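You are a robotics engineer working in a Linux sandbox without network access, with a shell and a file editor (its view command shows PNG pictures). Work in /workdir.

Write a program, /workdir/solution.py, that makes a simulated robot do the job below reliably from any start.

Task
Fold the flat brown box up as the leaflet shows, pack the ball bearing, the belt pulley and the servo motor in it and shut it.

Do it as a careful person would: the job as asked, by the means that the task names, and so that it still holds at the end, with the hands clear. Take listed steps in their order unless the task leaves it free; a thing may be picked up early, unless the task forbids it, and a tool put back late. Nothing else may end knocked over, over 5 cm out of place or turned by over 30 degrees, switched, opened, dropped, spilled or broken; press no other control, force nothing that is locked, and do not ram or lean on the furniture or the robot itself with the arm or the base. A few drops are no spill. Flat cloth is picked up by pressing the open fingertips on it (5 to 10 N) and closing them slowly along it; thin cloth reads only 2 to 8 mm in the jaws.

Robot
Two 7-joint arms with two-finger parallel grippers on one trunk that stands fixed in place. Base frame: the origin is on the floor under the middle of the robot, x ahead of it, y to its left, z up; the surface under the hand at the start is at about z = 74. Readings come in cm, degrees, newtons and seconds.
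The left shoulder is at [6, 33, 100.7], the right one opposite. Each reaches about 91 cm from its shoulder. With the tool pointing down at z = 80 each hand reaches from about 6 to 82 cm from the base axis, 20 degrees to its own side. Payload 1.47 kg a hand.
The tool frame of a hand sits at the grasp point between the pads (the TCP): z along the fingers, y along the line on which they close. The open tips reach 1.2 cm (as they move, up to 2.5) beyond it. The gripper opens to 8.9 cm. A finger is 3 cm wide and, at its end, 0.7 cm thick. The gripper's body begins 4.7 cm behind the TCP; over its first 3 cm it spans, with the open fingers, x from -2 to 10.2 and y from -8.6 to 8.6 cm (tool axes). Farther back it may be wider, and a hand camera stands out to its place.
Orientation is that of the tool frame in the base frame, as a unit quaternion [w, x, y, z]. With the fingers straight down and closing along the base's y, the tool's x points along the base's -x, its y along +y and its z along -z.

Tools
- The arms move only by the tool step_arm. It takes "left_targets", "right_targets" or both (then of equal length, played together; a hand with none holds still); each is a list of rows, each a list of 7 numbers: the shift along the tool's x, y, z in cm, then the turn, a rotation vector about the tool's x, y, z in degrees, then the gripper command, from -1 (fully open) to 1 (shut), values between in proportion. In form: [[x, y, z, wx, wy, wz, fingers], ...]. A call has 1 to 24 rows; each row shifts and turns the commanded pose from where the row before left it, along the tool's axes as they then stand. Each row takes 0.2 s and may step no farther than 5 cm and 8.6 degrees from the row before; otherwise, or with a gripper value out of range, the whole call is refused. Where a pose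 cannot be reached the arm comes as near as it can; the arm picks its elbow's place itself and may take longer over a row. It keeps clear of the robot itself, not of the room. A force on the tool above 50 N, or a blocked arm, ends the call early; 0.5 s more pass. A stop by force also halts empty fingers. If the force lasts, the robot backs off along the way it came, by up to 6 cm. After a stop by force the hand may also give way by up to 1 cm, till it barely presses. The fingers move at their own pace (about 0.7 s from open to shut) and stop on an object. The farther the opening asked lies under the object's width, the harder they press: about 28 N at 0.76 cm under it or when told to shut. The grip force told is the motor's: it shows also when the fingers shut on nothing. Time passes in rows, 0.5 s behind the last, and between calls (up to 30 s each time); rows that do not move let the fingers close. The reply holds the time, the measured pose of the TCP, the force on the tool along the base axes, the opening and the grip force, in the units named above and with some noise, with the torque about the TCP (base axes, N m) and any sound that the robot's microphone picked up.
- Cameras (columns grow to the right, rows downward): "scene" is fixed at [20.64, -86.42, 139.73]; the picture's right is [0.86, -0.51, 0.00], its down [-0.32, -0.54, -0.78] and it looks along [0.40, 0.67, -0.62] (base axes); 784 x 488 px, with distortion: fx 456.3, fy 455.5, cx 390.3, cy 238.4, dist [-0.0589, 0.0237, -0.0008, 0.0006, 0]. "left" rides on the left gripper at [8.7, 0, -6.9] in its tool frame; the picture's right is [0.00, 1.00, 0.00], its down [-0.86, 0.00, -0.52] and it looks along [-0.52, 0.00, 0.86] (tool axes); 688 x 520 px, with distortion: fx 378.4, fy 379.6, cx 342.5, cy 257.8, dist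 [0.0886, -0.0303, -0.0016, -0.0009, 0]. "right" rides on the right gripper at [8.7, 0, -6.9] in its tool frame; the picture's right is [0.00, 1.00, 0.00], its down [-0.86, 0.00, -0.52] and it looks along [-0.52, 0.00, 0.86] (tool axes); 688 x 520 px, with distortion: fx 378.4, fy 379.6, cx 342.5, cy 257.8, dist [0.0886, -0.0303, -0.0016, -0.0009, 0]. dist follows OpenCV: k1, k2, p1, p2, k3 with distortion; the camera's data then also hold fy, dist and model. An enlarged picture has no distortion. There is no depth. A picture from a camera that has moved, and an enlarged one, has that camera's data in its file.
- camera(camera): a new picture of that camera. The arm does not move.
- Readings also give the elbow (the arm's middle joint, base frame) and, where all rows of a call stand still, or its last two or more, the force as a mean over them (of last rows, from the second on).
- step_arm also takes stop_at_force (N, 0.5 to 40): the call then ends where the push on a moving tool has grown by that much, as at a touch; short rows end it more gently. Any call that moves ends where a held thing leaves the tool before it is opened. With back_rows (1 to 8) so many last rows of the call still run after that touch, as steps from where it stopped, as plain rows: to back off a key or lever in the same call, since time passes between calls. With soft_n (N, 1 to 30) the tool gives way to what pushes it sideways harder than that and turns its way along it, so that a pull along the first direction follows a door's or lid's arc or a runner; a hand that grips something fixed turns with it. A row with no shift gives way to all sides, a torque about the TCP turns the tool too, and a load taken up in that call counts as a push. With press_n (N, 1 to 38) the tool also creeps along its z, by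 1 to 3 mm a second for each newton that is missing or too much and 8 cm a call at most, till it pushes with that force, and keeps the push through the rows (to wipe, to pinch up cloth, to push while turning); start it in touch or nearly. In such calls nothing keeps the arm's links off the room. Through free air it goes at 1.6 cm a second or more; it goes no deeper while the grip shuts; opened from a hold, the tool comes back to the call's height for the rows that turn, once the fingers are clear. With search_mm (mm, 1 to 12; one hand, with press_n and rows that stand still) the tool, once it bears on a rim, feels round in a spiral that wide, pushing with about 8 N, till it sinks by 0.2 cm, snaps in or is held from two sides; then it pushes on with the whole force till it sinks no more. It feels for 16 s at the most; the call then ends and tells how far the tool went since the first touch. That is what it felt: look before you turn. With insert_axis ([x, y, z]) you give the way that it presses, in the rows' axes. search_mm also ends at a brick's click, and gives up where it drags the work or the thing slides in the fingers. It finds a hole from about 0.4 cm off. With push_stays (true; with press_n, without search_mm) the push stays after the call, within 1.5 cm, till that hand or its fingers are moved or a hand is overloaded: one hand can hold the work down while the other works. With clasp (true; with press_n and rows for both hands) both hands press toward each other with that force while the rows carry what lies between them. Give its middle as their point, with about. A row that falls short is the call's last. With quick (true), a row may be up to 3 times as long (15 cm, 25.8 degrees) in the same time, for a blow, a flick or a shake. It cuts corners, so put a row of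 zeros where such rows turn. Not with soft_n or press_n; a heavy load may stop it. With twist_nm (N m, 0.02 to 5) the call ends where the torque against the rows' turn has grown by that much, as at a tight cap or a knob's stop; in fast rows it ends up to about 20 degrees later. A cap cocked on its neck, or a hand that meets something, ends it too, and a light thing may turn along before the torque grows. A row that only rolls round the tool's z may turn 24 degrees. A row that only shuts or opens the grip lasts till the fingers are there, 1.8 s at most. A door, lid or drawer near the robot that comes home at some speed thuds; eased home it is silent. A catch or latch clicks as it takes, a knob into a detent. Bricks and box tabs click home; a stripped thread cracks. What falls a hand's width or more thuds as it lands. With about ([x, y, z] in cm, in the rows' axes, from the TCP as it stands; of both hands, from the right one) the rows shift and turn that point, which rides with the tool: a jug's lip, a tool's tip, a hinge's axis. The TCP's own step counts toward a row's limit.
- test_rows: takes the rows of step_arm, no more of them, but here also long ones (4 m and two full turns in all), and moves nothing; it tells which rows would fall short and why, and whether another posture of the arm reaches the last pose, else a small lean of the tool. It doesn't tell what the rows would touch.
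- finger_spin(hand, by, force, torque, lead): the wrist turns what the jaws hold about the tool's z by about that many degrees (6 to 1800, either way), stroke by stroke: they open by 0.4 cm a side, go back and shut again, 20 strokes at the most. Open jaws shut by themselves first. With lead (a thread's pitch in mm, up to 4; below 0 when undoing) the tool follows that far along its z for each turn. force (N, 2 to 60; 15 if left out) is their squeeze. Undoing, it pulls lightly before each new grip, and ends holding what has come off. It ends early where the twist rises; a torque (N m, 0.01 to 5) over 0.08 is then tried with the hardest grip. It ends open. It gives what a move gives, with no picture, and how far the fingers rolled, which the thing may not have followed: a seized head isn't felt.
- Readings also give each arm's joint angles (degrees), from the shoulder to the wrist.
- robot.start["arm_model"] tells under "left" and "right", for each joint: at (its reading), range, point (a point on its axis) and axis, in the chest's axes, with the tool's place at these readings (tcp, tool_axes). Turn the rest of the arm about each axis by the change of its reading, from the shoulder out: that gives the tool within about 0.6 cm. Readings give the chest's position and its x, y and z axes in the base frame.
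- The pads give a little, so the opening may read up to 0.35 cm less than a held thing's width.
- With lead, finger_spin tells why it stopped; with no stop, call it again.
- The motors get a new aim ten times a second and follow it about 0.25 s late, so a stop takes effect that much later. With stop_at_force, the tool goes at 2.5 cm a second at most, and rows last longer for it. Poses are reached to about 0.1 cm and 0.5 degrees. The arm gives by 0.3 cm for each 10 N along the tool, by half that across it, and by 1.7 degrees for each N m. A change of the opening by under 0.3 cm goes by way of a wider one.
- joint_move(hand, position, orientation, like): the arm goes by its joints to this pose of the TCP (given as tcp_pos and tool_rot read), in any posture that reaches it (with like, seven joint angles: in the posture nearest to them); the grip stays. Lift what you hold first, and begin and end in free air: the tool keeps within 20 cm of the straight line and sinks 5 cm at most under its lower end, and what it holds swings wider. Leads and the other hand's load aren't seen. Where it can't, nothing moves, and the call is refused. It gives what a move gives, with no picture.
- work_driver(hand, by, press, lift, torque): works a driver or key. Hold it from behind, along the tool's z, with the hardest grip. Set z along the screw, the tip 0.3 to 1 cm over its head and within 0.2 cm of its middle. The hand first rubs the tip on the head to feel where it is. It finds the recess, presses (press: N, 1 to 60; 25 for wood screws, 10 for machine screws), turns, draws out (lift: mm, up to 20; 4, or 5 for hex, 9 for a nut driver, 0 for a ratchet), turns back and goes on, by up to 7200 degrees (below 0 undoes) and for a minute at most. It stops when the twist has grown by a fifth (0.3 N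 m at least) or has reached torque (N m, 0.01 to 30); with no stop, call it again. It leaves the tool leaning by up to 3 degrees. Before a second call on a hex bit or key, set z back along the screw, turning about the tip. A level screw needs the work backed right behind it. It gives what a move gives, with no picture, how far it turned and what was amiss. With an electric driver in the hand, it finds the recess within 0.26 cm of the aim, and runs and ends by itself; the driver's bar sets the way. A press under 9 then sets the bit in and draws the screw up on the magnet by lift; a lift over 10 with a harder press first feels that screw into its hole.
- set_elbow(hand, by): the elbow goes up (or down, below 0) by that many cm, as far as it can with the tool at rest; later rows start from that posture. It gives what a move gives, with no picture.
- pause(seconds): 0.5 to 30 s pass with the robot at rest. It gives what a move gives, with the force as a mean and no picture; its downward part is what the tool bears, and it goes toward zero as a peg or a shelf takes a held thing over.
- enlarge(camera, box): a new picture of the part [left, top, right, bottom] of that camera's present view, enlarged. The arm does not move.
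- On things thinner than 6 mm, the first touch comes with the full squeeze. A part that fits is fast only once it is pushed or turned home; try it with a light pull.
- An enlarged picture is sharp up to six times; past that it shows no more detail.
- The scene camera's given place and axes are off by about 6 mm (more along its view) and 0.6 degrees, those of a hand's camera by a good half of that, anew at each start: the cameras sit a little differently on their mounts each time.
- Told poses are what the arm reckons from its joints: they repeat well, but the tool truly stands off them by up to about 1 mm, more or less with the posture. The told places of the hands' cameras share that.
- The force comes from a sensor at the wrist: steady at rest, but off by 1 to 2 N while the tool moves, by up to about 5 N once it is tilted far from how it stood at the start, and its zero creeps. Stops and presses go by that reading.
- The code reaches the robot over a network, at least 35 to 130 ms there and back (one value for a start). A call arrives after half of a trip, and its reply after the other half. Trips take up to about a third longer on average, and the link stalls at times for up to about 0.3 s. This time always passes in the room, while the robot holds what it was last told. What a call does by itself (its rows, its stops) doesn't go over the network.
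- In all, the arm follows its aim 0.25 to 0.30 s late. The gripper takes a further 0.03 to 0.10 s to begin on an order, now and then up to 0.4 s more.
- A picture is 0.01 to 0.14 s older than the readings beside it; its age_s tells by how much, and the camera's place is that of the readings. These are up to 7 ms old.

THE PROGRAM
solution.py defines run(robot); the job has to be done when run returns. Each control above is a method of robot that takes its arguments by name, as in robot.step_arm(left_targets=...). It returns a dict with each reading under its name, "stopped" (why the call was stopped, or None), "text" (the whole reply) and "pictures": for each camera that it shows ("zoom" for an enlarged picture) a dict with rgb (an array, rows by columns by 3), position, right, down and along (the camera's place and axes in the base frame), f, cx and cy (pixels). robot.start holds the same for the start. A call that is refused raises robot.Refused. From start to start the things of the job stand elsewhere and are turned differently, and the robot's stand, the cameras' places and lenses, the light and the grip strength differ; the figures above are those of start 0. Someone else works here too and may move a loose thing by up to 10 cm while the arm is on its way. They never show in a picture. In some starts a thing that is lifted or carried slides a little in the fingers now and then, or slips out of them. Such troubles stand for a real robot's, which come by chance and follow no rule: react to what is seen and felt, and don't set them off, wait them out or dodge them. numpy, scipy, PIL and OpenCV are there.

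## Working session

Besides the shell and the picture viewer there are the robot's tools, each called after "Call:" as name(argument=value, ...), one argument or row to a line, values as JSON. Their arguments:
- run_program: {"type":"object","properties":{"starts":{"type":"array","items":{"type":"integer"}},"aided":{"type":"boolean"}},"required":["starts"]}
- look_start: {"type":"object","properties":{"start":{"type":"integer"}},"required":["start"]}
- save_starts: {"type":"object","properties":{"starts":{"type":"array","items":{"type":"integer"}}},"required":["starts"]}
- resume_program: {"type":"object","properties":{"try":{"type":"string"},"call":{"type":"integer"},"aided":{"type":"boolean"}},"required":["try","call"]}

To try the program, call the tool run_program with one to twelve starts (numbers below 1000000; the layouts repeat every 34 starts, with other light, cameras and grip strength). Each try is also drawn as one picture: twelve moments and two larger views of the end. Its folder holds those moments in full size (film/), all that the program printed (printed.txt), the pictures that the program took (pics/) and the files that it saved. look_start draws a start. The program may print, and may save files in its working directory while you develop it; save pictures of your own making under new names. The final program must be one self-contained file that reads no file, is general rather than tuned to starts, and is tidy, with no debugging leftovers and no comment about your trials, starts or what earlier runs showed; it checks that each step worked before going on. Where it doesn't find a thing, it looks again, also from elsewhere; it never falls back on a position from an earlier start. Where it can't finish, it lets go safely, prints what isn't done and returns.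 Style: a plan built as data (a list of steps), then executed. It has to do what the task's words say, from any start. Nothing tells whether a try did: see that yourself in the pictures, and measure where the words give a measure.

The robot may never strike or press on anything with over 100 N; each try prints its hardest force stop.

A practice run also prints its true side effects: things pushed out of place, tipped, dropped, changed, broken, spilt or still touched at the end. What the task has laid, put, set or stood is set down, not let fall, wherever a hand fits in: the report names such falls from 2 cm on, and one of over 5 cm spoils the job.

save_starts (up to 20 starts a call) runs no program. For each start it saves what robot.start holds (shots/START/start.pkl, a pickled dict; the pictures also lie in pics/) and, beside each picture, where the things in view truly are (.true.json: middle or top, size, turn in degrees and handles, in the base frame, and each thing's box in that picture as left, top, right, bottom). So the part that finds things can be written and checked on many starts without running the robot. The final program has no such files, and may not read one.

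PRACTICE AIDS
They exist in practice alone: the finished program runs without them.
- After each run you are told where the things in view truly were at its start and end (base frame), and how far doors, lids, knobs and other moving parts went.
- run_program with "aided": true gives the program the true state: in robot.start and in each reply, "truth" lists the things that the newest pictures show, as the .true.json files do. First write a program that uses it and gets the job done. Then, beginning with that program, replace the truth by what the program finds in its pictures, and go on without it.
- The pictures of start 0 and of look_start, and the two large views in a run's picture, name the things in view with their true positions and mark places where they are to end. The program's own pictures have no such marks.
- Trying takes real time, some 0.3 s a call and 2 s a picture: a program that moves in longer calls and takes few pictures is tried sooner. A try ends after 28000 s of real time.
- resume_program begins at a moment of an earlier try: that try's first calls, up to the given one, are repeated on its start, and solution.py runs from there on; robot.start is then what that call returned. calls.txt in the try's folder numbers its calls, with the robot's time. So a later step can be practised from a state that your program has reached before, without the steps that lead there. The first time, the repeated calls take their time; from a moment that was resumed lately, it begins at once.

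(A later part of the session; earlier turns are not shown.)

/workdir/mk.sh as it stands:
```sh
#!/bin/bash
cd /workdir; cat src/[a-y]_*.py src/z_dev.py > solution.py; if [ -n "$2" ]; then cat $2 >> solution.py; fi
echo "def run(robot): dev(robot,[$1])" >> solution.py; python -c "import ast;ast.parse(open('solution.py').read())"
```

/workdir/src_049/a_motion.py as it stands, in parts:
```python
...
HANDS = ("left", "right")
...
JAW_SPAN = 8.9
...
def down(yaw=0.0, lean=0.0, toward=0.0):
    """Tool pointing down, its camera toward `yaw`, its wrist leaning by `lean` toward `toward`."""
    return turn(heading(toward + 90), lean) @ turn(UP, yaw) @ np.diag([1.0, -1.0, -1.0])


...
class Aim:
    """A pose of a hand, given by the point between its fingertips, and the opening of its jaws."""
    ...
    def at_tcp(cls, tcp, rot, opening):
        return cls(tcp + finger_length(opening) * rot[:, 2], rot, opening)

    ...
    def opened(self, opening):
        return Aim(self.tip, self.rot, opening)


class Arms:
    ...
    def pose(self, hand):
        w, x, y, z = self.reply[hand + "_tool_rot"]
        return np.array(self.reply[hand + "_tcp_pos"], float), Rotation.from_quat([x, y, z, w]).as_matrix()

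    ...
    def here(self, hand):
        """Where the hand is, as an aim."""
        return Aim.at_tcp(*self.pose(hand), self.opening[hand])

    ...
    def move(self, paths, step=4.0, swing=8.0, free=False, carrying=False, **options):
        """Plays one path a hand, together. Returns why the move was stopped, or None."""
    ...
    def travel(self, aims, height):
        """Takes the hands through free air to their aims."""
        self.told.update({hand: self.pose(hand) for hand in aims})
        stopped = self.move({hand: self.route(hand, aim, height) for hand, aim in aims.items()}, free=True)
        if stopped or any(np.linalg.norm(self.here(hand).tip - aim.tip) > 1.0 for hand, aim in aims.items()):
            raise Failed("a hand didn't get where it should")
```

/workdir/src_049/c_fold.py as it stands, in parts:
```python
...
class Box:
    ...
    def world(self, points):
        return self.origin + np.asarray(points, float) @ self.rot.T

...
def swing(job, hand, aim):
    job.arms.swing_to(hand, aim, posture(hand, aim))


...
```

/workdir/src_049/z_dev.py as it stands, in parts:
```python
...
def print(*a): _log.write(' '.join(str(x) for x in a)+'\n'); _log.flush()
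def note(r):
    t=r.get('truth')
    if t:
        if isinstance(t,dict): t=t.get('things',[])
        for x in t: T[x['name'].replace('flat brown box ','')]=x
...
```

```bash
cd /workdir; cat src/c_fold.py
```

```text
# The blank, in its own frame: x across it, y from the middle of the floor toward the front wall.
CARD = 0.3
HALF_X, HALF_Y, WALL = 10.15, 8.65, 5.32
EAR_Y = 8.33
PAD = 1.5


class Box:
    """Where the box stands."""

    def __init__(self, x, y, yaw, table):
        self.origin, self.yaw = np.array([x, y, table], float), yaw
        self.rot = turn(UP, yaw)

    def world(self, points):
        return self.origin + np.asarray(points, float) @ self.rot.T

    def local(self, points):
        return (np.asarray(points, float) - self.origin) @ self.rot

    def aim(self, point, rot, opening=0.0):
        return Aim(self.world(point), self.rot @ rot, opening)


def posture(hand, aim):
    """Joint angles with the elbow up, as a pattern for reaching the aim."""
    side = 1 if hand == "left" else -1
    azimuth = np.degrees(np.arctan2(aim.tcp[1] - 33 * side, aim.tcp[0] - 6))
    yaw = np.degrees(np.arctan2(aim.rot[1, 0], aim.rot[0, 0]))
    return [-side * azimuth, 10, 0, 110, 0, 60, side * ((yaw - azimuth + 180) % 360 - 180)]


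def swing(job, hand, aim):
    job.arms.swing_to(hand, aim, posture(hand, aim))


def travel(job, hand, aim, height=10):
    job.arms.travel({hand: aim}, job.box.origin[2] + height)


def park(job, hands=HANDS):
    for hand in hands:
        swing(job, hand, Aim([42, 22 if hand == "left" else -42, job.box.origin[2] + 24], down()))


def land(job, hand, point, rot, height):
    """Sets the shut fingers down on the card."""
    arms, aim = job.arms, job.box.aim([*point, CARD], rot)
    travel(job, hand, aim.raised(1.0), height)
    touched = arms.touch(hand, aim.raised(-0.9))
    if touched is None:
        raise Failed("the card isn't under the fingers")
    return touched


def hold(job, hand, point, rot, force, pull=(0, 0, 0), height=10):
    touched = land(job, hand, point, rot, height)
    job.arms.press(hand, force, job.box.rot @ pull - GIVE * force * outward(hand, touched))


def carry_blank(job, hand="right"):
    arms, box, goal = job.arms, job.box, job.goal
    lean = turn([0, 1, 0], -5)

    def at(box, opening=0.0, height=WALL - 2.0):
        return box.aim([-HALF_X, 0, CARD / 2] + lean @ [0, -3, height], lean @ down(-90), opening)

    travel(job, hand, at(box, 5))
    arms.move({hand: [at(box)] * 4})
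    path = []
    count = int(max(np.linalg.norm(goal.origin - box.origin), abs(goal.yaw - box.yaw) / 2)) + 2
    for share in np.linspace(0, 1, count):
        x, y, z = box.origin + share * (goal.origin - box.origin)
        path.append(at(Box(x, y, box.yaw + share * (goal.yaw - box.yaw), z)))
    arms.move({hand: path})
    arms.move({hand: [at(goal, 4)] * 3 + [at(goal, 4, 12)]}, step=2.5, free=True)
    job.box = goal


class Crease:
    """A crease that lies on the table, with the panel beyond it, as met by the narrow side of the shut fingers."""

    def __init__(self, box, hinge, outward, length, yaw):
        self.box, self.hinge, self.out, self.length = box, np.array([*hinge, 0.0]), heading(outward), length
        self.along, self.rot = heading(outward + 90), down(yaw)

    def aim(self, out, height, along=0.0):
        return self.box.aim(self.hinge + (out + PAD) * self.out + along * self.along + height * UP, self.rot)

    def out_of(self, aim):
        return (self.box.local(aim.tip) - self.hinge) @ self.out - PAD

    def on_panel(self, angle, overlap, along=0.0):
        """The fingers against the outside of the panel, reaching `overlap` down from its edge."""
        c, s = np.cos(np.radians(angle)), np.sin(np.radians(angle))
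        if angle <= 90:
            return self.aim(self.length * c + CARD / 2 * s, max(0.2, CARD / 2 * (1 - c) + self.length * s - overlap), along)
        return self.aim((self.length - overlap) * c + CARD / 2 * s, CARD / 2 * (1 - c) + (self.length - overlap) * s, along)


def lift_edge(job, hand, crease, push, top, release=True):
    """Pushes on the edge of a flat panel and carries it up by friction. Returns whether it came along."""
    arms, edge = job.arms, crease.length
    out = job.box.rot @ crease.out
    travel(job, hand, crease.aim(edge + 0.8, 0.6), 0)
    touched = arms.touch(hand, crease.aim(edge + 0.8, -0.4))
    table = touched.tip[2] - job.box.origin[2] if touched else 0.05
    arms.move({hand: [crease.aim(edge + 0.8, table + 0.3), crease.aim(edge + 0.8, table + 0.1)]})
    touched = arms.touch(hand, crease.aim(edge - 0.8, table + 0.1), force=4, step=0.1)
    if touched is None:
        raise Failed("the edge of the card isn't there")
    crease.hinge += (crease.out_of(touched) - edge) * crease.out
    sunk = table - 0.1 - 0.02 * push * out @ outward(hand, touched)
    bite = push / 25
    arms.move({hand: [crease.aim(edge, sunk)] + [crease.aim(edge - bite, sunk)] * 3})
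    bite += np.clip((push - arms.force(hand) @ out) / 15, 0, 0.8)
    arms.move({hand: [crease.aim(edge - bite, sunk)] * 3})
    for first in range(0, top, 12):
        angles = np.radians(first + np.array([4, 8, 12, 12, 12]))
        arms.move({hand: [crease.aim((edge - bite) * np.cos(a), sunk + (edge - bite) * np.sin(a)) for a in angles]})
        felt = arms.force(hand) @ (out * np.cos(angles[-1]) + UP * np.sin(angles[-1]))
        if felt < 2.5:
            break
        bite += np.clip((push - felt) / 20, -0.3, 0.3)
    if release:
        high = arms.here(hand).tip[2] - job.box.origin[2]
        arms.move({hand: [crease.aim(edge + 1.1, high), crease.aim(edge + 1.1, 0.3)]}, step=1.0, free=True)
    return felt >= 2.5


def sweep(job, hand, crease, peak, slide=0.0):
    """Pushes a lifted panel over to `peak` degrees, sliding along it away from the other hand, and lets it come back."""
    out = job.box.rot @ crease.out
    path = [crease.on_panel(a, np.interp(a, [10, 60], [0.7, 1.2]), np.interp(a, [60, 120], [0, slide]))
            .shifted(-np.interp(a, [35, 75], [0.7, 0]) * out) for a in np.linspace(10, peak, 22)]
    job.arms.move({hand: path[:1] + path + path[-1:]})
    back = [crease.on_panel(a, 1.2, slide) for a in np.arange(min(peak, 180) - 13, 60, -15)]
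    job.arms.move({hand: back + [back[-1].raised(7)]}, free=True)


def fold_side(job, side):
    arms, box = job.arms, job.box
    yaw = 0 if side > 0 else 180
    crease = Crease(box, [side * HALF_X, 0], yaw, WALL, yaw)
    travel(job, "right", crease.aim(WALL + 0.8, 3))
    hold(job, "left", [-1.5 if side > 0 else 1.0, 2.5], down(20, 20, 110), 24, 0.65 * crease.out)
    if not lift_edge(job, "right", crease, 16, 48):
        raise Failed("the side didn't come up")
    sweep(job, "right", crease, 153, -side * 5)
    arms.rise("left", 10)
    travel(job, "left", box.aim([-5, 22, 14], down(0)))


def fold_ear(job, hand, side, end):
    """Takes an ear by its top edge and rolls it round its crease, far enough for it to spring back to square."""
    arms, box = job.arms, job.box
    lean = turn([0, 1, 0], 5 * side)
    foot = np.array([side * HALF_X, end * EAR_Y, CARD / 2])

    def at(angle, opening=0.0, height=WALL - 1.7):
        roll = lean @ turn(UP, side * end * angle)
        return box.aim(foot + roll @ [0, end * 4.2, height], roll @ down(-90 * side * end), opening)

    travel(job, hand, at(0, 5))
    arms.move({hand: [at(0)] * 4})
    arms.move({hand: [at(angle) for angle in np.linspace(0, 152, 20)] + [at(152)] * 2})
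    arms.move({hand: [at(angle) for angle in np.linspace(152, 82, 10)] + [at(82, 2)] * 3 + [at(82, 2, 12)]}, step=2.5, free=True)


def fold_ears(job):
    travel(job, "right", job.box.aim([5, -14, 12], down(0)))
    hold(job, "left", [-3, 12.5], down(20, 25, 110), 10)
    for side, end in ((1, 1), (1, -1), (-1, -1)):
        fold_ear(job, "right", side, end)
    hold(job, "right", [2, -5], down(0, 25, -90), 10)
    job.arms.rise("left", 10)
    fold_ear(job, "left", -1, 1)


def between(keys, counts):
    """Rows of numbers that run evenly from each key to the next."""
    keys = np.array(keys, float)
    return [first + share * (last - first) for first, last, count in zip(keys, keys[1:], counts)
            for share in np.linspace(0, 1, count + 1)[1:]]


def pinch_side(job, hand, side, y, rot=down(-90)):
    """Takes a side between the jaws, which stands it upright."""
    aim = job.box.aim([side * HALF_X, y, 2.2], rot)
    travel(job, hand, aim.opened(5).shifted(job.box.rot @ [0.7 * side, 0, 0]))
    job.arms.move({hand: [aim] * 5})


def let_go(job, hand):
    aim = job.arms.here(hand).opened(3)
    job.arms.move({hand: [aim] * 3 + [aim.raised(8)]}, free=True)


def lift_front(job):
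    arms, box = job.arms, job.box
    travel(job, "left", box.aim([0, 21, 10], down(90)))
    arms.rise("right", 2)
    hold(job, "right", [0, -3], down(0, 28, -90), 20, [0, 0.3, 0])
    if not lift_edge(job, "left", Crease(box, [0, HALF_Y + WALL], 90, 5.74, 90), 10.5, 60):
        raise Failed("the front didn't come up")
    arms.rise("right", 9)


def roll_front(job):
    """One finger rolls the front wall over the ears while the other keeps the near side upright, then backs the wall."""
    arms, box = job.arms, job.box

    def at(x, y, z, opening, lean, yaw):
        rot = down(yaw, lean, yaw + 90)
        return box.aim([x, y + PAD * np.sin(np.radians(yaw)), z] - rot[:, 1] * opening / 2, rot, opening)

    keys = [(-4.9, 20.5, 0.3, 0, 0, 90), (-4.9, 19.4, 0.6, 0, 0, 90), (-4.9, 18.2, 2.7, 0, 0, 90), (-4.9, 16.0, 5.2, 8.6, 0, 90),
            (-4.9, 12.3, 7.4, 8.6, 20, 90), (-4.9, 7.0, 8.2, 8.6, 28, 90), (-2.5, 7.0, 8.2, 8.6, 28, 90), (-2.4, 5.4, 7.3, 8.6, 25, 90),
            (-2.5, 4.4, 6.3, 8.6, 23, 90), (-2.9, 4.1, 5.0, 8.6, 22, 90), (-5.5, 4.1, 4.8, 8.6, 22, 90), (-5.5, 3.7, 4.8, 8.6, 22, 45),
            (-5.5, 4.3, 4.8, 8.6, 22, 0), (-5.5, 4.3, 4.8, 5.0, 22, 0), (-5.5, 4.8, 3.3, 4.4, 20, 0), (-5.5, 5.6, 2.1, 3.4, 14, 0),
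            (-5.5, 6.4, 1.4, 2.5, 5, 0)]
    counts = [2, 3, 5, 5, 6, 3, 3, 3, 4, 3, 6, 6, 6, 2, 2, 2]
    pinch_side(job, "right", 1, -2)
    travel(job, "left", at(*keys[0]), 0)
    path = [at(*row) for row in between(keys, counts)]
    for first, last in zip([0,24,34,43,49,55,57,59],[24,34,43,49,55,57,59,61]):
        arms.move({"left": path[first:last]})

    def astride(lean, opening=0.0, height=1.3):
        return box.aim([-5.5, 8.15, height], down(0, lean, 90), opening)

    arms.move({"left": [astride(0)] * 3 + [astride(lean, 0, 1.6) for lean in (3, 6, 9, 9, 9)]})
    arms.move({"left": [astride(lean) for lean in (4, 0, -4, -4, -4)]})
    arms.move({"left": [astride(0, 3)] * 3 + [astride(0, 3, 7.5)] + [astride(0, 0, 7.5)] * 2}, free=True)
    arms.touch("left", astride(0, 0, 4.5), force=6)
    arms.rise("left", 5)
    travel(job, "left", box.aim([-12, 30, 14], down(0)))


def slide_box(job, by):
    """Moves the box by the side that the right hand holds."""
    arms, box = job.arms, job.box
    aim = arms.here("right").shifted(box.rot @ by)
    arms.move({"right": aim}, step=1.0)
    arms.move({"right": [aim.opened(3)] * 3 + [aim.opened(3).raised(8)]}, free=True)
    job.box = Box(*box.world(by)[:2], box.yaw, box.origin[2])


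def raise_back(job):
    """Stands the back wall square to the floor, by tipping the tray up while the lid is held on the table."""
    arms, box = job.arms, job.box
    crease = Crease(box, [0, -HALF_Y], 90, 2 * HALF_Y + CARD / 2, 90)
    travel(job, "left", crease.aim(crease.length + 0.8, 8))
    hold(job, "right", [0, -27], down(0, 30, -90), 20, [0, 0.3, 0])
    lift_edge(job, "left", crease, 7, 24, False)
    path = [crease.on_panel(a, np.interp(a, [24, 50], [0.3, 1.2])).shifted(box.rot @ [0, np.interp(a, [24, 50], [-0.3, 0]), 0]) for a in np.linspace(26, 88, 16)]
    arms.move({"left": path[:4]})
    arms.move({"left": path[4:8]})
    arms.move({"left": path[8:]})
    arms.move({"left": [crease.on_panel(a, 1.2) for a in np.linspace(85, 15, 13)]})


def crease_lid(job):
    arms, box = job.arms, job.box
    hold(job, "left", [0, -18.5], down(20, 30, 115), 22, height=16)
    arms.rise("right", 8)
    pull = np.zeros(3)
    for crease, push, peak, slide in ((Crease(box, [9.68, -21.5], 0, 4.42, 0), 14, 185, -4.5),
                                      (Crease(box, [0, -30.24], -90, 4.46, -90), 16, 115, 0),
                                      (Crease(box, [-9.68, -21.5], 180, 4.42, 180), 14, 185, 4.5)):
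        if slide > 0:
            travel(job, "right", box.aim([-15, -35, 10], down(-135)))
        travel(job, "right", crease.aim(crease.length + 0.8, 3))
        arms.press("left", 22, box.rot @ (0.5 * crease.out - pull))
        pull = 0.5 * crease.out
        if not lift_edge(job, "right", crease, push, 48):
            raise Failed("a wing or the flap didn't come up")
        sweep(job, "right", crease, peak, slide)
    travel(job, "right", box.aim([-15, -40, 18], down(-135)))
    arms.press("left", 22, box.rot @ -pull)
    arms.move({"left": arms.here("left").raised(10)}, step=0.8, free=True)
    travel(job, "left", box.aim([0, 20, 16], down(0)), 16)


def shut_lid(job):
    arms, box = job.arms, job.box
    hinge = np.array([0, -HALF_Y, 5.46])

    def guide():
        stop = box.aim([0, 8.9, 5.7], down(90, 20, 90))
        arms.move({"left": stop.raised(0.6)}, swing=5)
        arms.touch("left", stop.raised(-0.6))
        arms.press("left", 8, -GIVE * 8 * outward("left", stop))

    def on_lid(back, lid, reach):
        swung = turn([1, 0, 0], -back - lid)
        point = [0, -HALF_Y, CARD / 2] + turn([1, 0, 0], -back) @ [0, -5.31, 0] + swung @ [0, -reach, -CARD / 2]
        rot = down(-90, 35, -90)
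        side = 1 if back + lid < 145 else -1
        return box.aim(point + side * PAD * (rot[:, 0] - swung[:, 1]), rot)

    def at_flap(slope):
        edge = hinge + turn([1, 0, 0], 26) @ [0, 16.28, 0] + turn([1, 0, 0], -slope) @ [0, 4.5, 0]
        return box.aim([0, edge[1] + 0.15 + PAD, max(6.0, edge[2] - 2.0)], down(90))

    travel(job, "left", box.aim([0, 8.9, 7], down(90, 20, 90)))
    guide()
    travel(job, "right", on_lid(14, 0, 12.7).shifted(box.rot @ [0, -6, 0]), 18)
    keys = [(14, 0, 12.7), (90, 0, 12.7), (90, 20, 12), (90, 48, 7), (90, 52, 7)]
    arms.move({"right": [on_lid(*row) for row in keys[:1] + between(keys, [14, 5, 8, 1])]})
    arms.rise("left", 3)
    arms.move({"left": box.aim([0, 14.5, 8.5], down(90))})
    arms.move({"right": [on_lid(90, lid, 7) for lid in np.linspace(52, 64, 5)]})
    arms.move({"left": [at_flap(slope) for slope in np.linspace(15, 76, 12)]})
    arms.move({"right": [on_lid(90, lid, 7) for lid in np.linspace(64, 76, 4)]})
    arms.move({"right": [on_lid(90, lid, 7) for lid in np.linspace(76, 86, 4)]})
    arms.move({"left": [box.aim([0, 10.5, 6.6], down(90)), box.aim([0, 10.5, 11], down(90))]})
    arms.rise("right", 10)
    travel(job, "right", box.aim([0, -22, 16], down(-90)))
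    arms.move({"left": [box.aim([0, 5.5, 11], down(90))]})
    arms.touch("left", box.aim([0, 5.5, 4.5], down(90)), force=12, step=0.4)
    arms.rise("left", 8)
    arms.call("pause", seconds=10)
    snap(job,"left","end")
    print(angles(True))
    snap(job,"scene","end2")
```

```bash
cd /workdir; cat src/z_dev.py; echo ------; cat dev/x.py; echo -----; cat dev/top.py; echo ----; cat dev/kin.py
```

```text
np.set_printoptions(precision=2,suppress=True,linewidth=200)
_log=open('log.txt','w'); T={}; JOB=None; N=[0]; VERB=[2]
def print(*a): _log.write(' '.join(str(x) for x in a)+'\n'); _log.flush()
def note(r):
    t=r.get('truth')
    if t:
        if isinstance(t,dict): t=t.get('things',[])
        for x in t: T[x['name'].replace('flat brown box ','')]=x
SH={'left side':'Sf','right side':'Sn','left front ear':'Eff','right front ear':'Efn','left back ear':'Ebf','right back ear':'Ebn','front wall':'FW','wall top':'WT','inner wall':'IW','back wall':'BW','lid':'LID','left lid wing':'Wf','right lid wing':'Wn','lid flap':'FL'}
_prev={}
def angles(all=False):
    o=[]
    for k,s in SH.items():
        if k in T and 'now' in T[k]:
            v=round(T[k]['now'])
            if (all and v) or abs(v-_prev.get(k,0))>=1: o.append(f'{s}={v}')
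            _prev[k]=v
    return ' '.join(o)
def f1(v): return '['+' '.join(f'{x:.1f}' for x in v)+']'
def f2(v): return '['+' '.join(f'{x:.2f}' for x in v)+']'
def trace(arms,control,a):
    r=arms.reply; note(r); N[0]+=1
    if not VERB[0] and not ('out of reach' in r['text']): return
    box=JOB.box; s=f"{N[0]:3d} {'jm' if control=='joint_move' else 'press' if 'press_n' in a else 'touch' if 'stop_at_force' in a else 'mv' if control=='step_arm' else control}"
    for h in HANDS:
        if h+'_targets' in a or a.get('hand')==h or (VERB[0]>1 and np.linalg.norm(arms.force(h))>3 and np.linalg.norm(arms.force(h)-_prev.get(h,0))>2.5):
            tcp,rot=arms.pose(h); w=arms.width(h)
            s+=f" {h[0].upper()}{f2(box.local(tcp+finger_length(w)*rot[:,2]))}"
            F=arms.force(h)@box.rot; _prev[h]=arms.force(h)
            if np.linalg.norm(F)>1.6: s+=f"F{f1(F)}"
            if w>0.05: s+=f" w{w:.2f}"+(f"/{r[h+'_finger_force']:.0f}N" if r[h+'_finger_force']>1 else '')
    if 'flat brown box' in T:
        b=T['flat brown box']; d=box.local(b['centre']); dy=(b['yaw']-box.yaw)%360-180
        k=f"{f1(d)}{dy:.0f}/{b['tilt']}"
        if k!=_prev.get('box'): s+=' box'+k
        _prev['box']=k
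    s+=' '+angles()
    if r['stopped'] and 'as much' not in r['stopped']: s+=' STOP '+r['stopped'].split(';')[0][:110]
    for l in r['text'].split('\n'):
        if 'reach' in l or 'sound' in l.lower() or 'click' in l.lower() or 'heard' in l.lower(): s+=' !'+l[:160]
    print(s)
def true_box():
    b=T['flat brown box']; return Box(b['centre'][0],b['centre'][1],(b['yaw']%360)-180,74.0)
def relocate(job): job.box=true_box()
def relid(job):
    b=T['back wall']; p=np.array(b['pivot']); a=b['axis']; yaw=np.degrees(np.arctan2(-a[1],-a[0]))
    o=p+turn(UP,yaw)@[0,8.65,0]; job.box=Box(o[0],o[1],yaw,74.0); print('relid',o,yaw)
class Job: pass
def dev(robot,steps):
    global JOB
    note(robot.start); job=JOB=Job(); job.arms=Arms(robot); job.box=true_box(); print(angles(True))
    job.goal=Box(np.clip(job.box.origin[0]-4,48,56),-16,0,74.0)
    for f,*a in steps:
        print('==',f.__name__,*a,'t=',job.arms.reply['time'])
        try: f(job,*a)
        except (Failed,robot.Refused) as e: print('FAILED',e); break
    print('END',angles(True))

def snap(job,cam,name,box=None):
    from PIL import Image
    r=job.arms.robot.enlarge(camera=cam,box=box) if box else job.arms.robot.camera(camera=cam)
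    note(r); Image.fromarray(r['pictures']['zoom' if box else cam]['rgb']).save(name+'.png')
------
def low(job):
    arms, box = job.arms, job.box
    def at(x, y, z, opening, lean, yaw):
        rot = down(yaw, lean, yaw + 90)
        return box.aim([x, y + PAD * np.sin(np.radians(yaw)), z] - rot[:, 1] * opening / 2, rot, opening)
    keys=[(-5.5, 4.8, 3.3, 4.4, 20, 0), (-5.5, 5.3, 1.7, 3.8, 12, 0), (-5.5, 5.7, 0.5, 3.3, 0, 0)]
    path=[at(*r) for r in between(keys,[3,3])]
    arms.move({"left":path[:3]}); arms.move({"left":path[3:]})
    def astride(lean, opening=0.0, height=0.7,y=8.2):
        return box.aim([-5.5, y, height], down(0, lean, 90), opening)
    arms.move({"left": [astride(0,2.5,0.6,7.7)]*2+[astride(0,1.5,0.6,8.0)]*2+[astride(0)]*4})
    for i in range(3):
        if arms.width("left")<1.3: break
        arms.move({"left": [astride(l,0,0.7+l/30) for l in (3,6,9,12,12)]})
        arms.move({"left": [astride(l) for l in (8,4,0,-4,-4)]})
        arms.move({"left": [astride(0)]*2})
    arms.move({"left": [astride(0, 3)] * 3 + [astride(0, 3, 7.5)] + [astride(0, 0, 7.5)] * 2}, free=True)
    arms.touch("left", astride(0, 0, 4.5), force=6)
    print('clicks',arms.clicks)
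    arms.rise("left", 5)
    travel(job, "left", box.aim([-12, 30, 14], down(0)))
-----
import pickle,numpy as np,cv2,json
def proj(cam,P):
    d=P-np.array(cam['position']); z=d@np.array(cam['along']); x=d@np.array(cam['right'])/z; y=d@np.array(cam['down'])/z
    k1,k2,p1,p2,k3=cam.get('dist',np.zeros(5)); r=x*x+y*y; f=1+k1*r+k2*r*r+k3*r**3
    u=cam['f']*(x*f+2*p1*x*y+p2*(r+2*x*x))+cam['cx']; v=cam.get('fy',cam['f'])*(y*f+p1*(r+2*y*y)+2*p2*x*y)+cam['cy']
    bad=(z<=1)|(r>1.6); u[bad]=-9; return u,v
def top(cam,x0=25,x1=105,y0=-75,y1=45,s=2.5,z=74):
    X,Y=np.meshgrid(np.arange(x1,x0,-1/s),np.arange(y1,y0,-1/s),indexing='ij')
    u,v=proj(cam,np.stack([X,Y,0*X+z],-1))
    return cv2.remap(cam['rgb'],u.astype('f4'),v.astype('f4'),cv2.INTER_LINEAR)
if __name__=='__main__':
    T=[]
    for s in range(35):
        d=pickle.load(open(f'shots/{s%34}/start.pkl','rb')); im=top(d['pictures']['scene'])
        for x in (40,60,80,100): cv2.line(im,(0,int((105-x)*2.5)),(6,int((105-x)*2.5)),(255,0,0),2)
        cv2.line(im,(112,190),(112,200),(255,0,0),2)
        cv2.putText(im,str(s),(8,14),0,0.5,(255,0,0),1); T.append(im)
    cv2.imwrite('v/a.png',np.vstack([np.hstack(T[i*5:i*5+5]) for i in range(7)])[:,:,::-1])
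----
import pickle,numpy as np
from scipy.spatial.transform import Rotation as Rot
from scipy.optimize import least_squares
M=pickle.load(open('/workdir/shots/0/start.pkl','rb'))['arm_model']
def fk(h,q):
    m=M[h]; R=np.eye(3); t=np.zeros(3); pts=[]
    for i in range(7):
        p=np.array(m['point'][i]); r=Rot.from_rotvec(np.radians(q[i]-m['at'][i])*np.array(m['axis'][i])).as_matrix()
        pts.append(R@p+t+[0,0,100.7]); t=R@(p-r@p)+t; R=R@r
    return R@np.array(m['tcp'])+t+[0,0,100.7],R@np.array(m['tool_axes']).T,pts
def ik(h,p,R,q0):
    rg=np.array(M[h]['range'])
    def f(q):
        a,b,_=fk(h,q); return np.r_[a-p,30*Rot.from_matrix(b.T@R).as_rotvec(),0.002*(q-q0)]
    r=least_squares(f,np.clip(q0,rg[:,0]+1,rg[:,1]-1),bounds=(rg[:,0],rg[:,1])); return r.x,np.linalg.norm(r.fun[:6])
if __name__=='__main__':
    np.set_printoptions(precision=1,suppress=True)
    from lib import frame
    for h,p in (('left',[45,15,95]),('right',[45,-25,95]),('left',[52,-12,77]),('right',[70,-16,77])):
        q,e=ik(h,np.array(p,float),frame([0,0,-1],[1,0,0]),np.array([0,0,0,110,0,80,0.])); print(h,p,q,e,fk(h,q)[2][3])
```

```bash
cd /workdir; ls runs | tail -5; ls runs/049*/ ; ls runs/049*/* | head -40; ls v pics | head -60; cat shots/4/pics/000_scene.true.json | python -c "
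import json,sys
d=json.load(sys.stdin)
for t in (d['things'] if isinstance(d,dict) else d): print({k:v for k,v in t.items()})
" | cut -c1-330; python -c "
import pickle
d=pickle.load(open('shots/0/start.pkl','rb'))
print(d['arm_model']['left']['range'], d['arm_model']['right']['range'])
print(d['text'])"
```

```text
045_start4
046_start4
047_start4
048_start4
049_start4
calls.txt
end.png
end2.png
film
film.png
log.txt
pics
printed.txt
solution.py
runs/049_start4/calls.txt
runs/049_start4/end.png
runs/049_start4/end2.png
runs/049_start4/film.png
runs/049_start4/log.txt
runs/049_start4/printed.txt
runs/049_start4/solution.py

runs/049_start4/film:
00_420s.png
01_420s.png
02_443s.png
03_443s.png
04_443s.png
05_474s.png
06_474s.png
07_474s.png
08_474s.png
09_474s.png
10_474s.png
11_474s.png

runs/049_start4/pics:
245_left.json
245_left.png
246_scene.json
246_scene.png
pics:

v:
a.png
ims.pkl
m0.png
m1.png
{'name': 'flat brown box', 'centre': [57.1, -11.5, 74.1], 'size': [20.3, 17.3, 0.3], 'yaw': 176.0, 'tilt': 0, 'foot_top_z': [74.0, 74.3], 'box': [331, 228, 448, 298]}
{'name': 'ball bearing', 'centre': [64.2, 15.6, 74.9], 'size': [4.7, 4.7, 1.8], 'yaw': -74.0, 'tilt': 0, 'foot_top_z': [74.0, 75.8], 'box': [378, 172, 398, 188]}
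{'name': 'flat brown box inside', 'top': [57.1, -11.7, 74.3], 'size': [17.6, 13.6], 'yaw': 176.0}
{'name': 'belt pulley', 'centre': [65.1, 25.3, 74.9], 'size': [4.4, 4.4, 1.9], 'yaw': 76.0, 'tilt': 0, 'foot_top_z': [74.0, 75.9], 'box': [374, 154, 391, 167]}
{'name': 'servo motor', 'centre': [56.3, 15.7, 74.9], 'size': [5.4, 4.2, 1.9], 'yaw': 77.0, 'tilt': 0, 'foot_top_z': [74.0, 75.9], 'box': [347, 176, 358, 191]}
{'name': 'flat brown box back wall', 'centre': [56.2, -22.8, 74.1], 'moves': 'turns', 'axis': [-1.0, 0.08, 0.0], 'pivot': [56.4, -20.1, 74.1], 'now': -0.0, 'shut_open': [90.0, 0.0], 'box': [339, 285, 456, 321]}
{'name': 'flat brown box right back ear', 'centre': [43.5, -21.7, 74.1], 'handles': [[43.7, -24.0, 74.1]], 'moves': 'turns', 'axis': [-1.0, 0.08, 0.0], 'pivot': [43.6, -18.8, 74.1], 'now': 0.0, 'shut_open': [90.0, 0.0], 'box': [310, 297, 340, 325]}
{'name': 'flat brown box right side', 'centre': [44.3, -10.5, 74.1], 'moves': 'turns', 'axis': [0.08, 1.0, 0.0], 'pivot': [47.0, -10.7, 74.1], 'now': 0.0, 'shut_open': [90.0, 0.0], 'box': [306, 239, 339, 301]}
{'name': 'flat brown box lid', 'centre': [55.4, -33.6, 74.1], 'moves': 'turns', 'axis': [-1.0, 0.08, 0.0], 'pivot': [56.0, -25.4, 74.1], 'now': 0.0, 'shut_open': [90.0, 0.0], 'box': [344, 306, 481, 403]}
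{'name': 'flat brown box right lid wing', 'centre': [43.6, -33.0, 74.1], 'handles': [[41.9, -34.1, 74.1]], 'moves': 'turns', 'axis': [0.08, 1.0, 0.0], 'pivot': [45.7, -32.8, 74.1], 'now': 0.0, 'shut_open': [90.0, 0.0], 'box': [320, 322, 354, 399]}
{'name': 'flat brown box left back ear', 'centre': [69.0, -23.7, 74.1], 'handles': [[67.8, -25.9, 74.1]], 'moves': 'turns', 'axis': [-1.0, 0.08, 0.0], 'pivot': [69.3, -20.8, 74.1], 'now': 0.0, 'shut_open': [90.0, 0.0], 'box': [449, 280, 480, 308]}
{'name': 'flat brown box front wall', 'centre': [57.9, -0.2, 74.1], 'moves': 'turns', 'axis': [1.0, -0.08, 0.0], 'pivot': [57.7, -2.9, 74.1], 'now': -0.0, 'shut_open': [90.0, 0.0], 'box': [329, 213, 427, 238]}
{'name': 'flat brown box right front ear', 'centre': [45.2, 0.7, 74.1], 'handles': [[45.8, 2.9, 74.1]], 'moves': 'turns', 'axis': [1.0, -0.08, 0.0], 'pivot': [44.9, -2.2, 74.1], 'now': -0.0, 'shut_open': [90.0, 0.0], 'box': [306, 222, 330, 242]}
{'name': 'flat brown box left side', 'centre': [69.9, -12.5, 74.1], 'moves': 'turns', 'axis': [-0.08, -1.0, 0.0], 'pivot': [67.2, -12.3, 74.1], 'now': 0.0, 'shut_open': [90.0, 0.0], 'box': [427, 226, 475, 285]}
{'name': 'flat brown box wall top', 'centre': [58.2, 2.8, 74.1], 'moves': 'turns', 'axis': [1.0, -0.08, 0.0], 'pivot': [58.1, 2.4, 74.1], 'now': -0.0, 'shut_open': [90.0, 0.0], 'box': [331, 212, 420, 222]}
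{'name': 'flat brown box left lid wing', 'centre': [67.1, -34.8, 74.1], 'handles': [[68.6, -36.2, 74.1]], 'moves': 'turns', 'axis': [-0.08, -1.0, 0.0], 'pivot': [65.1, -34.3, 74.1], 'now': 0.0, 'shut_open': [90.0, 0.0], 'box': [454, 309, 504, 380]}
[[-175.0, 175.0], [-116.0, 118.0], [-175.0, 175.0], [-3.0, 181.0], [-175.0, 175.0], [-95.0, 178.0], [-175.0, 175.0]] [[-175.0, 175.0], [-116.0, 118.0], [-175.0, 175.0], [-3.0, 181.0], [-175.0, 175.0], [-95.0, 178.0], [-175.0, 175.0]]
time: 0.0
left_tcp_pos: [44.29, 13.4, 102.53]
left_tool_rot: [0.0, -0.001, 1.0, 0.0]
left_wrist_force: [0.0, 0.0, 0.0]
left_wrist_torque: [0.0, 0.0, 0.0]
left_width: 8.88
left_finger_force: 0.1
left_joint angles: [47.0, -9.8, -18.4, 117.3, -3.2, 72.0, -150.1]
left_elbow: [7.19, 34.2, 130.39]
right_tcp_pos: [43.51, -25.6, 101.71]
right_tool_rot: [-0.001, -0.002, 1.0, 0.0]
right_wrist_force: [0.0, 0.0, 0.0]
right_wrist_torque: [0.0, 0.0, 0.0]
right_width: 8.88
right_finger_force: 0.0
right_joint angles: [86.5, -42.7, -57.2, 124.9, -34.9, 83.2, -137.6]
right_elbow: [9.29, -51.0, 124.19]
chest position: [0.01, -0.0, 100.7]
chest axes: [[1.0, 0.0004, 0.0], [-0.0004, 1.0, 0.0], [0.0, 0.0, 1.0]]
```

View /workdir/start0/pics/000_scene.png

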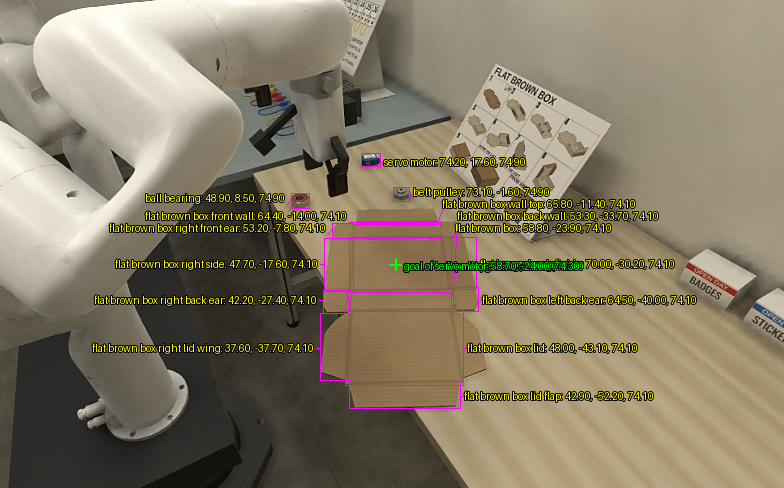

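```bash
cd /workdir; python dev/top.py; python -c "
import cv2; print(cv2.imread('v/a.png').shape)"
```

```text
(1400, 1500, 3)
```

View /workdir/v/a.png

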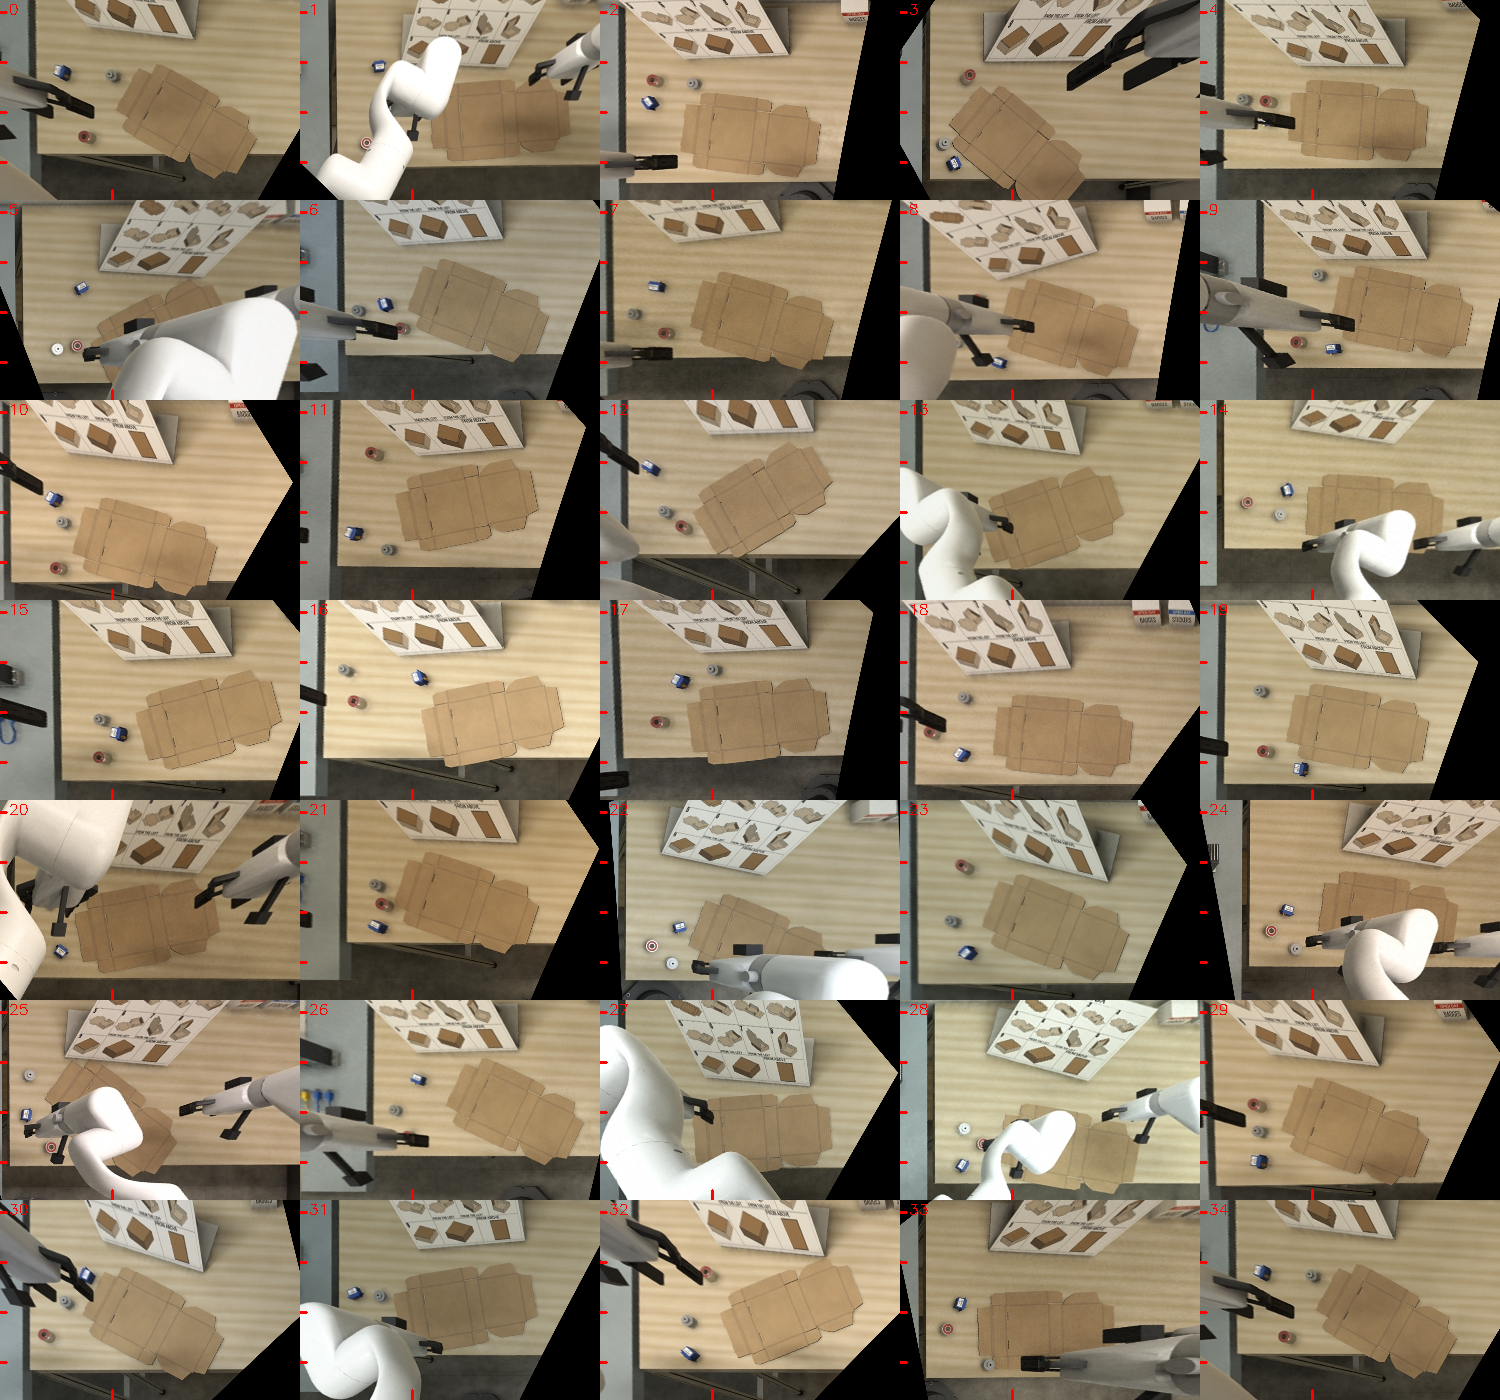

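```bash
cd /workdir; python - <<'E'
import json,pickle,numpy as np,glob
for s in range(34):
    T={}
    for f in glob.glob(f'shots/{s}/pics/*.true.json'):
        d=json.load(open(f))
        for t in (d['things'] if isinstance(d,dict) else d): T[t['name']]=t
    b=T.get('flat brown box')
    d=pickle.load(open(f'shots/{s}/start.pkl','rb'))
    print(s,b and (b['centre'][:2],b['yaw']%360-180,b['foot_top_z'][0]),*[[round(v) for v in T[k]['centre'][:2]] if k in T else None for k in('ball bearing','belt pulley','servo motor')],np.round(d['left_tcp_pos']).astype(int),np.round(d['right_tcp_pos']).astype(int))
E
cat > dev/x.py <<'E'
import pickle
def view(x,y,height,yaw,lean=20,table=74.0):
    rot=down(yaw,lean,yaw+180)
    along=rot@[-0.52,0,0.86]
    camera=np.array([x,y,table])-along*height/-along[2]
    return Aim.at_tcp(camera-rot@[8.7,0,-6.9],rot,JAW_SPAN)
K=[0]
def shot(job,hand,tag):
    r=job.arms.robot.camera(camera=hand); note(r); K[0]+=1
    p=dict(r['pictures'][hand]); p['truth']={k:dict(v) for k,v in T.items()}; p['hand']=hand; p['poses']={h:job.arms.pose(h) for h in HANDS}
    pickle.dump(p,open(f'{K[0]:02d}_{tag}_{hand}.pkl','wb'))
def sv(job):
    a=job.arms
    a.move({h:[a.here(h).opened(JAW_SPAN)] for h in HANDS})
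    swing(job,'left',view(52,20,48,0)); swing(job,'right',view(52,-26,48,0))
    shot(job,'left','sv'); shot(job,'right','sv')
    x,y,_=job.box.world([0,-6,0])
    for hand,other,s in (('left','right',1),('right','left',-1)):
        swing(job,other,Aim([40,-s*42,108],down(),JAW_SPAN))
        for yaw in (-90*s,0,70*s):
            try: travel(job,hand,view(x,y+4*s,36,yaw),20)
            except Failed as e: print(e)
            shot(job,hand,'cal')
E
./mk.sh "(sv,)" dev/x.py
```

```text
0 ([58.8, -23.9], -29.0, 74.0) [49, 8] [73, -2] [74, 18] [ 44  13 103] [ 44 -26 102]
1 ([55.8, -27.1], 4.0, 74.0) [47, 19] [60, 10] [78, 13] [ 44  14 106] [ 56 -31 103]
2 ([52.3, -8.1], -7.0, 74.0) [74, 22] [72, 6] [64, 24] [55 32 98] [ 43 -18 105]
3 ([48.8, 6.3], -40.0, 74.0) [72, 21] [46, 30] [38, 26] [ 38  27 108] [ 38  -7 107]
4 ([57.1, -11.5], -4.0, 74.0) [64, 16] [65, 25] [56, 16] [ 41  21 108] [ 50 -19  98]
5 ([49.1, -13.9], 27.0, 74.0) [48, 14] [46, 22] [70, 12] [ 41  21 108] [ 52 -17  97]
6 ([62.6, -17.9], -21.0, 74.0) [53, 5] [60, 23] [63, 12] [47 23 99] [ 44 -24 106]
7 ([58.9, -12.3], -16.0, 74.0) [52, 18] [60, 30] [71, 21] [ 57  31 100] [ 44 -14 103]
8 ([55.5, -14.2], -17.0, 74.0) [65, 14] [48, 24] [40, 6] [ 42  19 104] [ 50 -21  99]
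9 ([61.6, -28.5], -11.0, 74.0) [48, 4] [75, -3] [45, -9] [46  7 99] [ 48 -42 104]
10 ([48.0, -6.3], -15.0, 74.0) [38, 20] [56, 18] [65, 21] [ 47  28 103] [ 45 -13 105]
11 ([61.7, -14.3], 12.0, 74.0) [82, 14] [44, 8] [51, 22] [43 16 99] [ 43 -17 106]
12 ([61.0, -13.4], 30.0, 74.0) [53, 11] [59, 18] [76, 24] [ 56  32 102] [ 43 -18 107]
13 ([55.6, -9.2], 19.0, 74.0) [49, 22] [64, 22] [56, 23] [ 49  22 101] [ 44 -13 103]
14 ([61.7, -18.1], -4.0, 74.0) [66, 26] [61, 13] [71, 10] [ 43  17 105] [ 43 -16 107]
15 ([55.0, -31.3], 15.0, 74.0) [41, 2] [56, 3] [51, -5] [ 46   8 100] [ 38 -36 108]
16 ([56.2, -25.4], 11.0, 74.0) [64, 20] [77, 25] [74, -5] [ 49  10 104] [ 44 -22 108]
17 ([56.3, -11.8], 6.0, 74.0) [57, 18] [77, -3] [72, 10] [ 37  14 108] [ 41 -22 106]
18 ([52.5, -12.3], -5.0, 74.0) [53, 32] [67, 19] [44, 20] [ 40  24 105] [ 38 -10 108]
19 ([55.6, -11.2], -10.0, 74.0) [45, 17] [69, 19] [38, 3] [ 43  18 103] [ 36 -15 108]
20 ([52.1, -4.9], 11.0, 74.0) [46, 31] [61, 26] [43, 22] [ 41  35 105] [ 45 -10 102]
21 ([65.5, -15.4], -18.0, 74.0) [62, 9] [70, 12] [53, 11] [ 43  17 102] [ 42 -19 105]
22 ([48.6, -11.9], -21.0, 74.0) [46, 25] [40, 17] [54, 14] [ 42  20 108] [ 44 -14 105]
23 ([57.1, -11.9], -21.0, 74.0) [78, 15] [57, 20] [45, 14] [ 43  17 100] [ 37 -12 107]
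24 ([59.2, -23.4], -8.0, 74.0) [52, 17] [45, 7] [60, 11] [45 12 98] [ 42 -19 104]
25 ([60.9, 4.2], -36.0, 74.0) [45, 24] [74, 32] [58, 33] [46 39 99] [ 52 -10 100]
26 ([63.7, -32.7], -25.0, 74.0) [50, 4] [61, 10] [74, 0] [45  9 99] [ 45 -30 104]
27 ([51.0, -12.5], 4.0, 74.0) [63, 19] [65, 28] [44, 19] [ 42  19 106] [ 44 -15 106]
28 ([47.3, -15.9], -10.0, 74.0) [48, 12] [54, 19] [40, 19] [ 41  21 108] [ 53 -23  99]
29 ([55.5, -12.7], -22.0, 74.0) [63, 17] [53, 16] [42, 16] [ 43  17 102] [ 43 -16 102]
30 ([59.0, -8.6], -28.0, 74.0) [51, 27] [64, 19] [74, 11] [ 46  26 102] [ 45 -11  98]
31 ([60.5, -13.0], 10.0, 74.0) [49, 11] [66, 13] [66, 23] [47 20 99] [ 42 -20 101]
32 ([58.4, -24.6], 22.0, 74.0) [75, 1] [56, 9] [43, 8] [ 44  14 101] [ 47 -25 100]
33 ([51.9, -5.7], 2.0, 74.0) [52, 27] [38, 11] [62, 22] [ 39  25 108] [ 45 -12  99]
```

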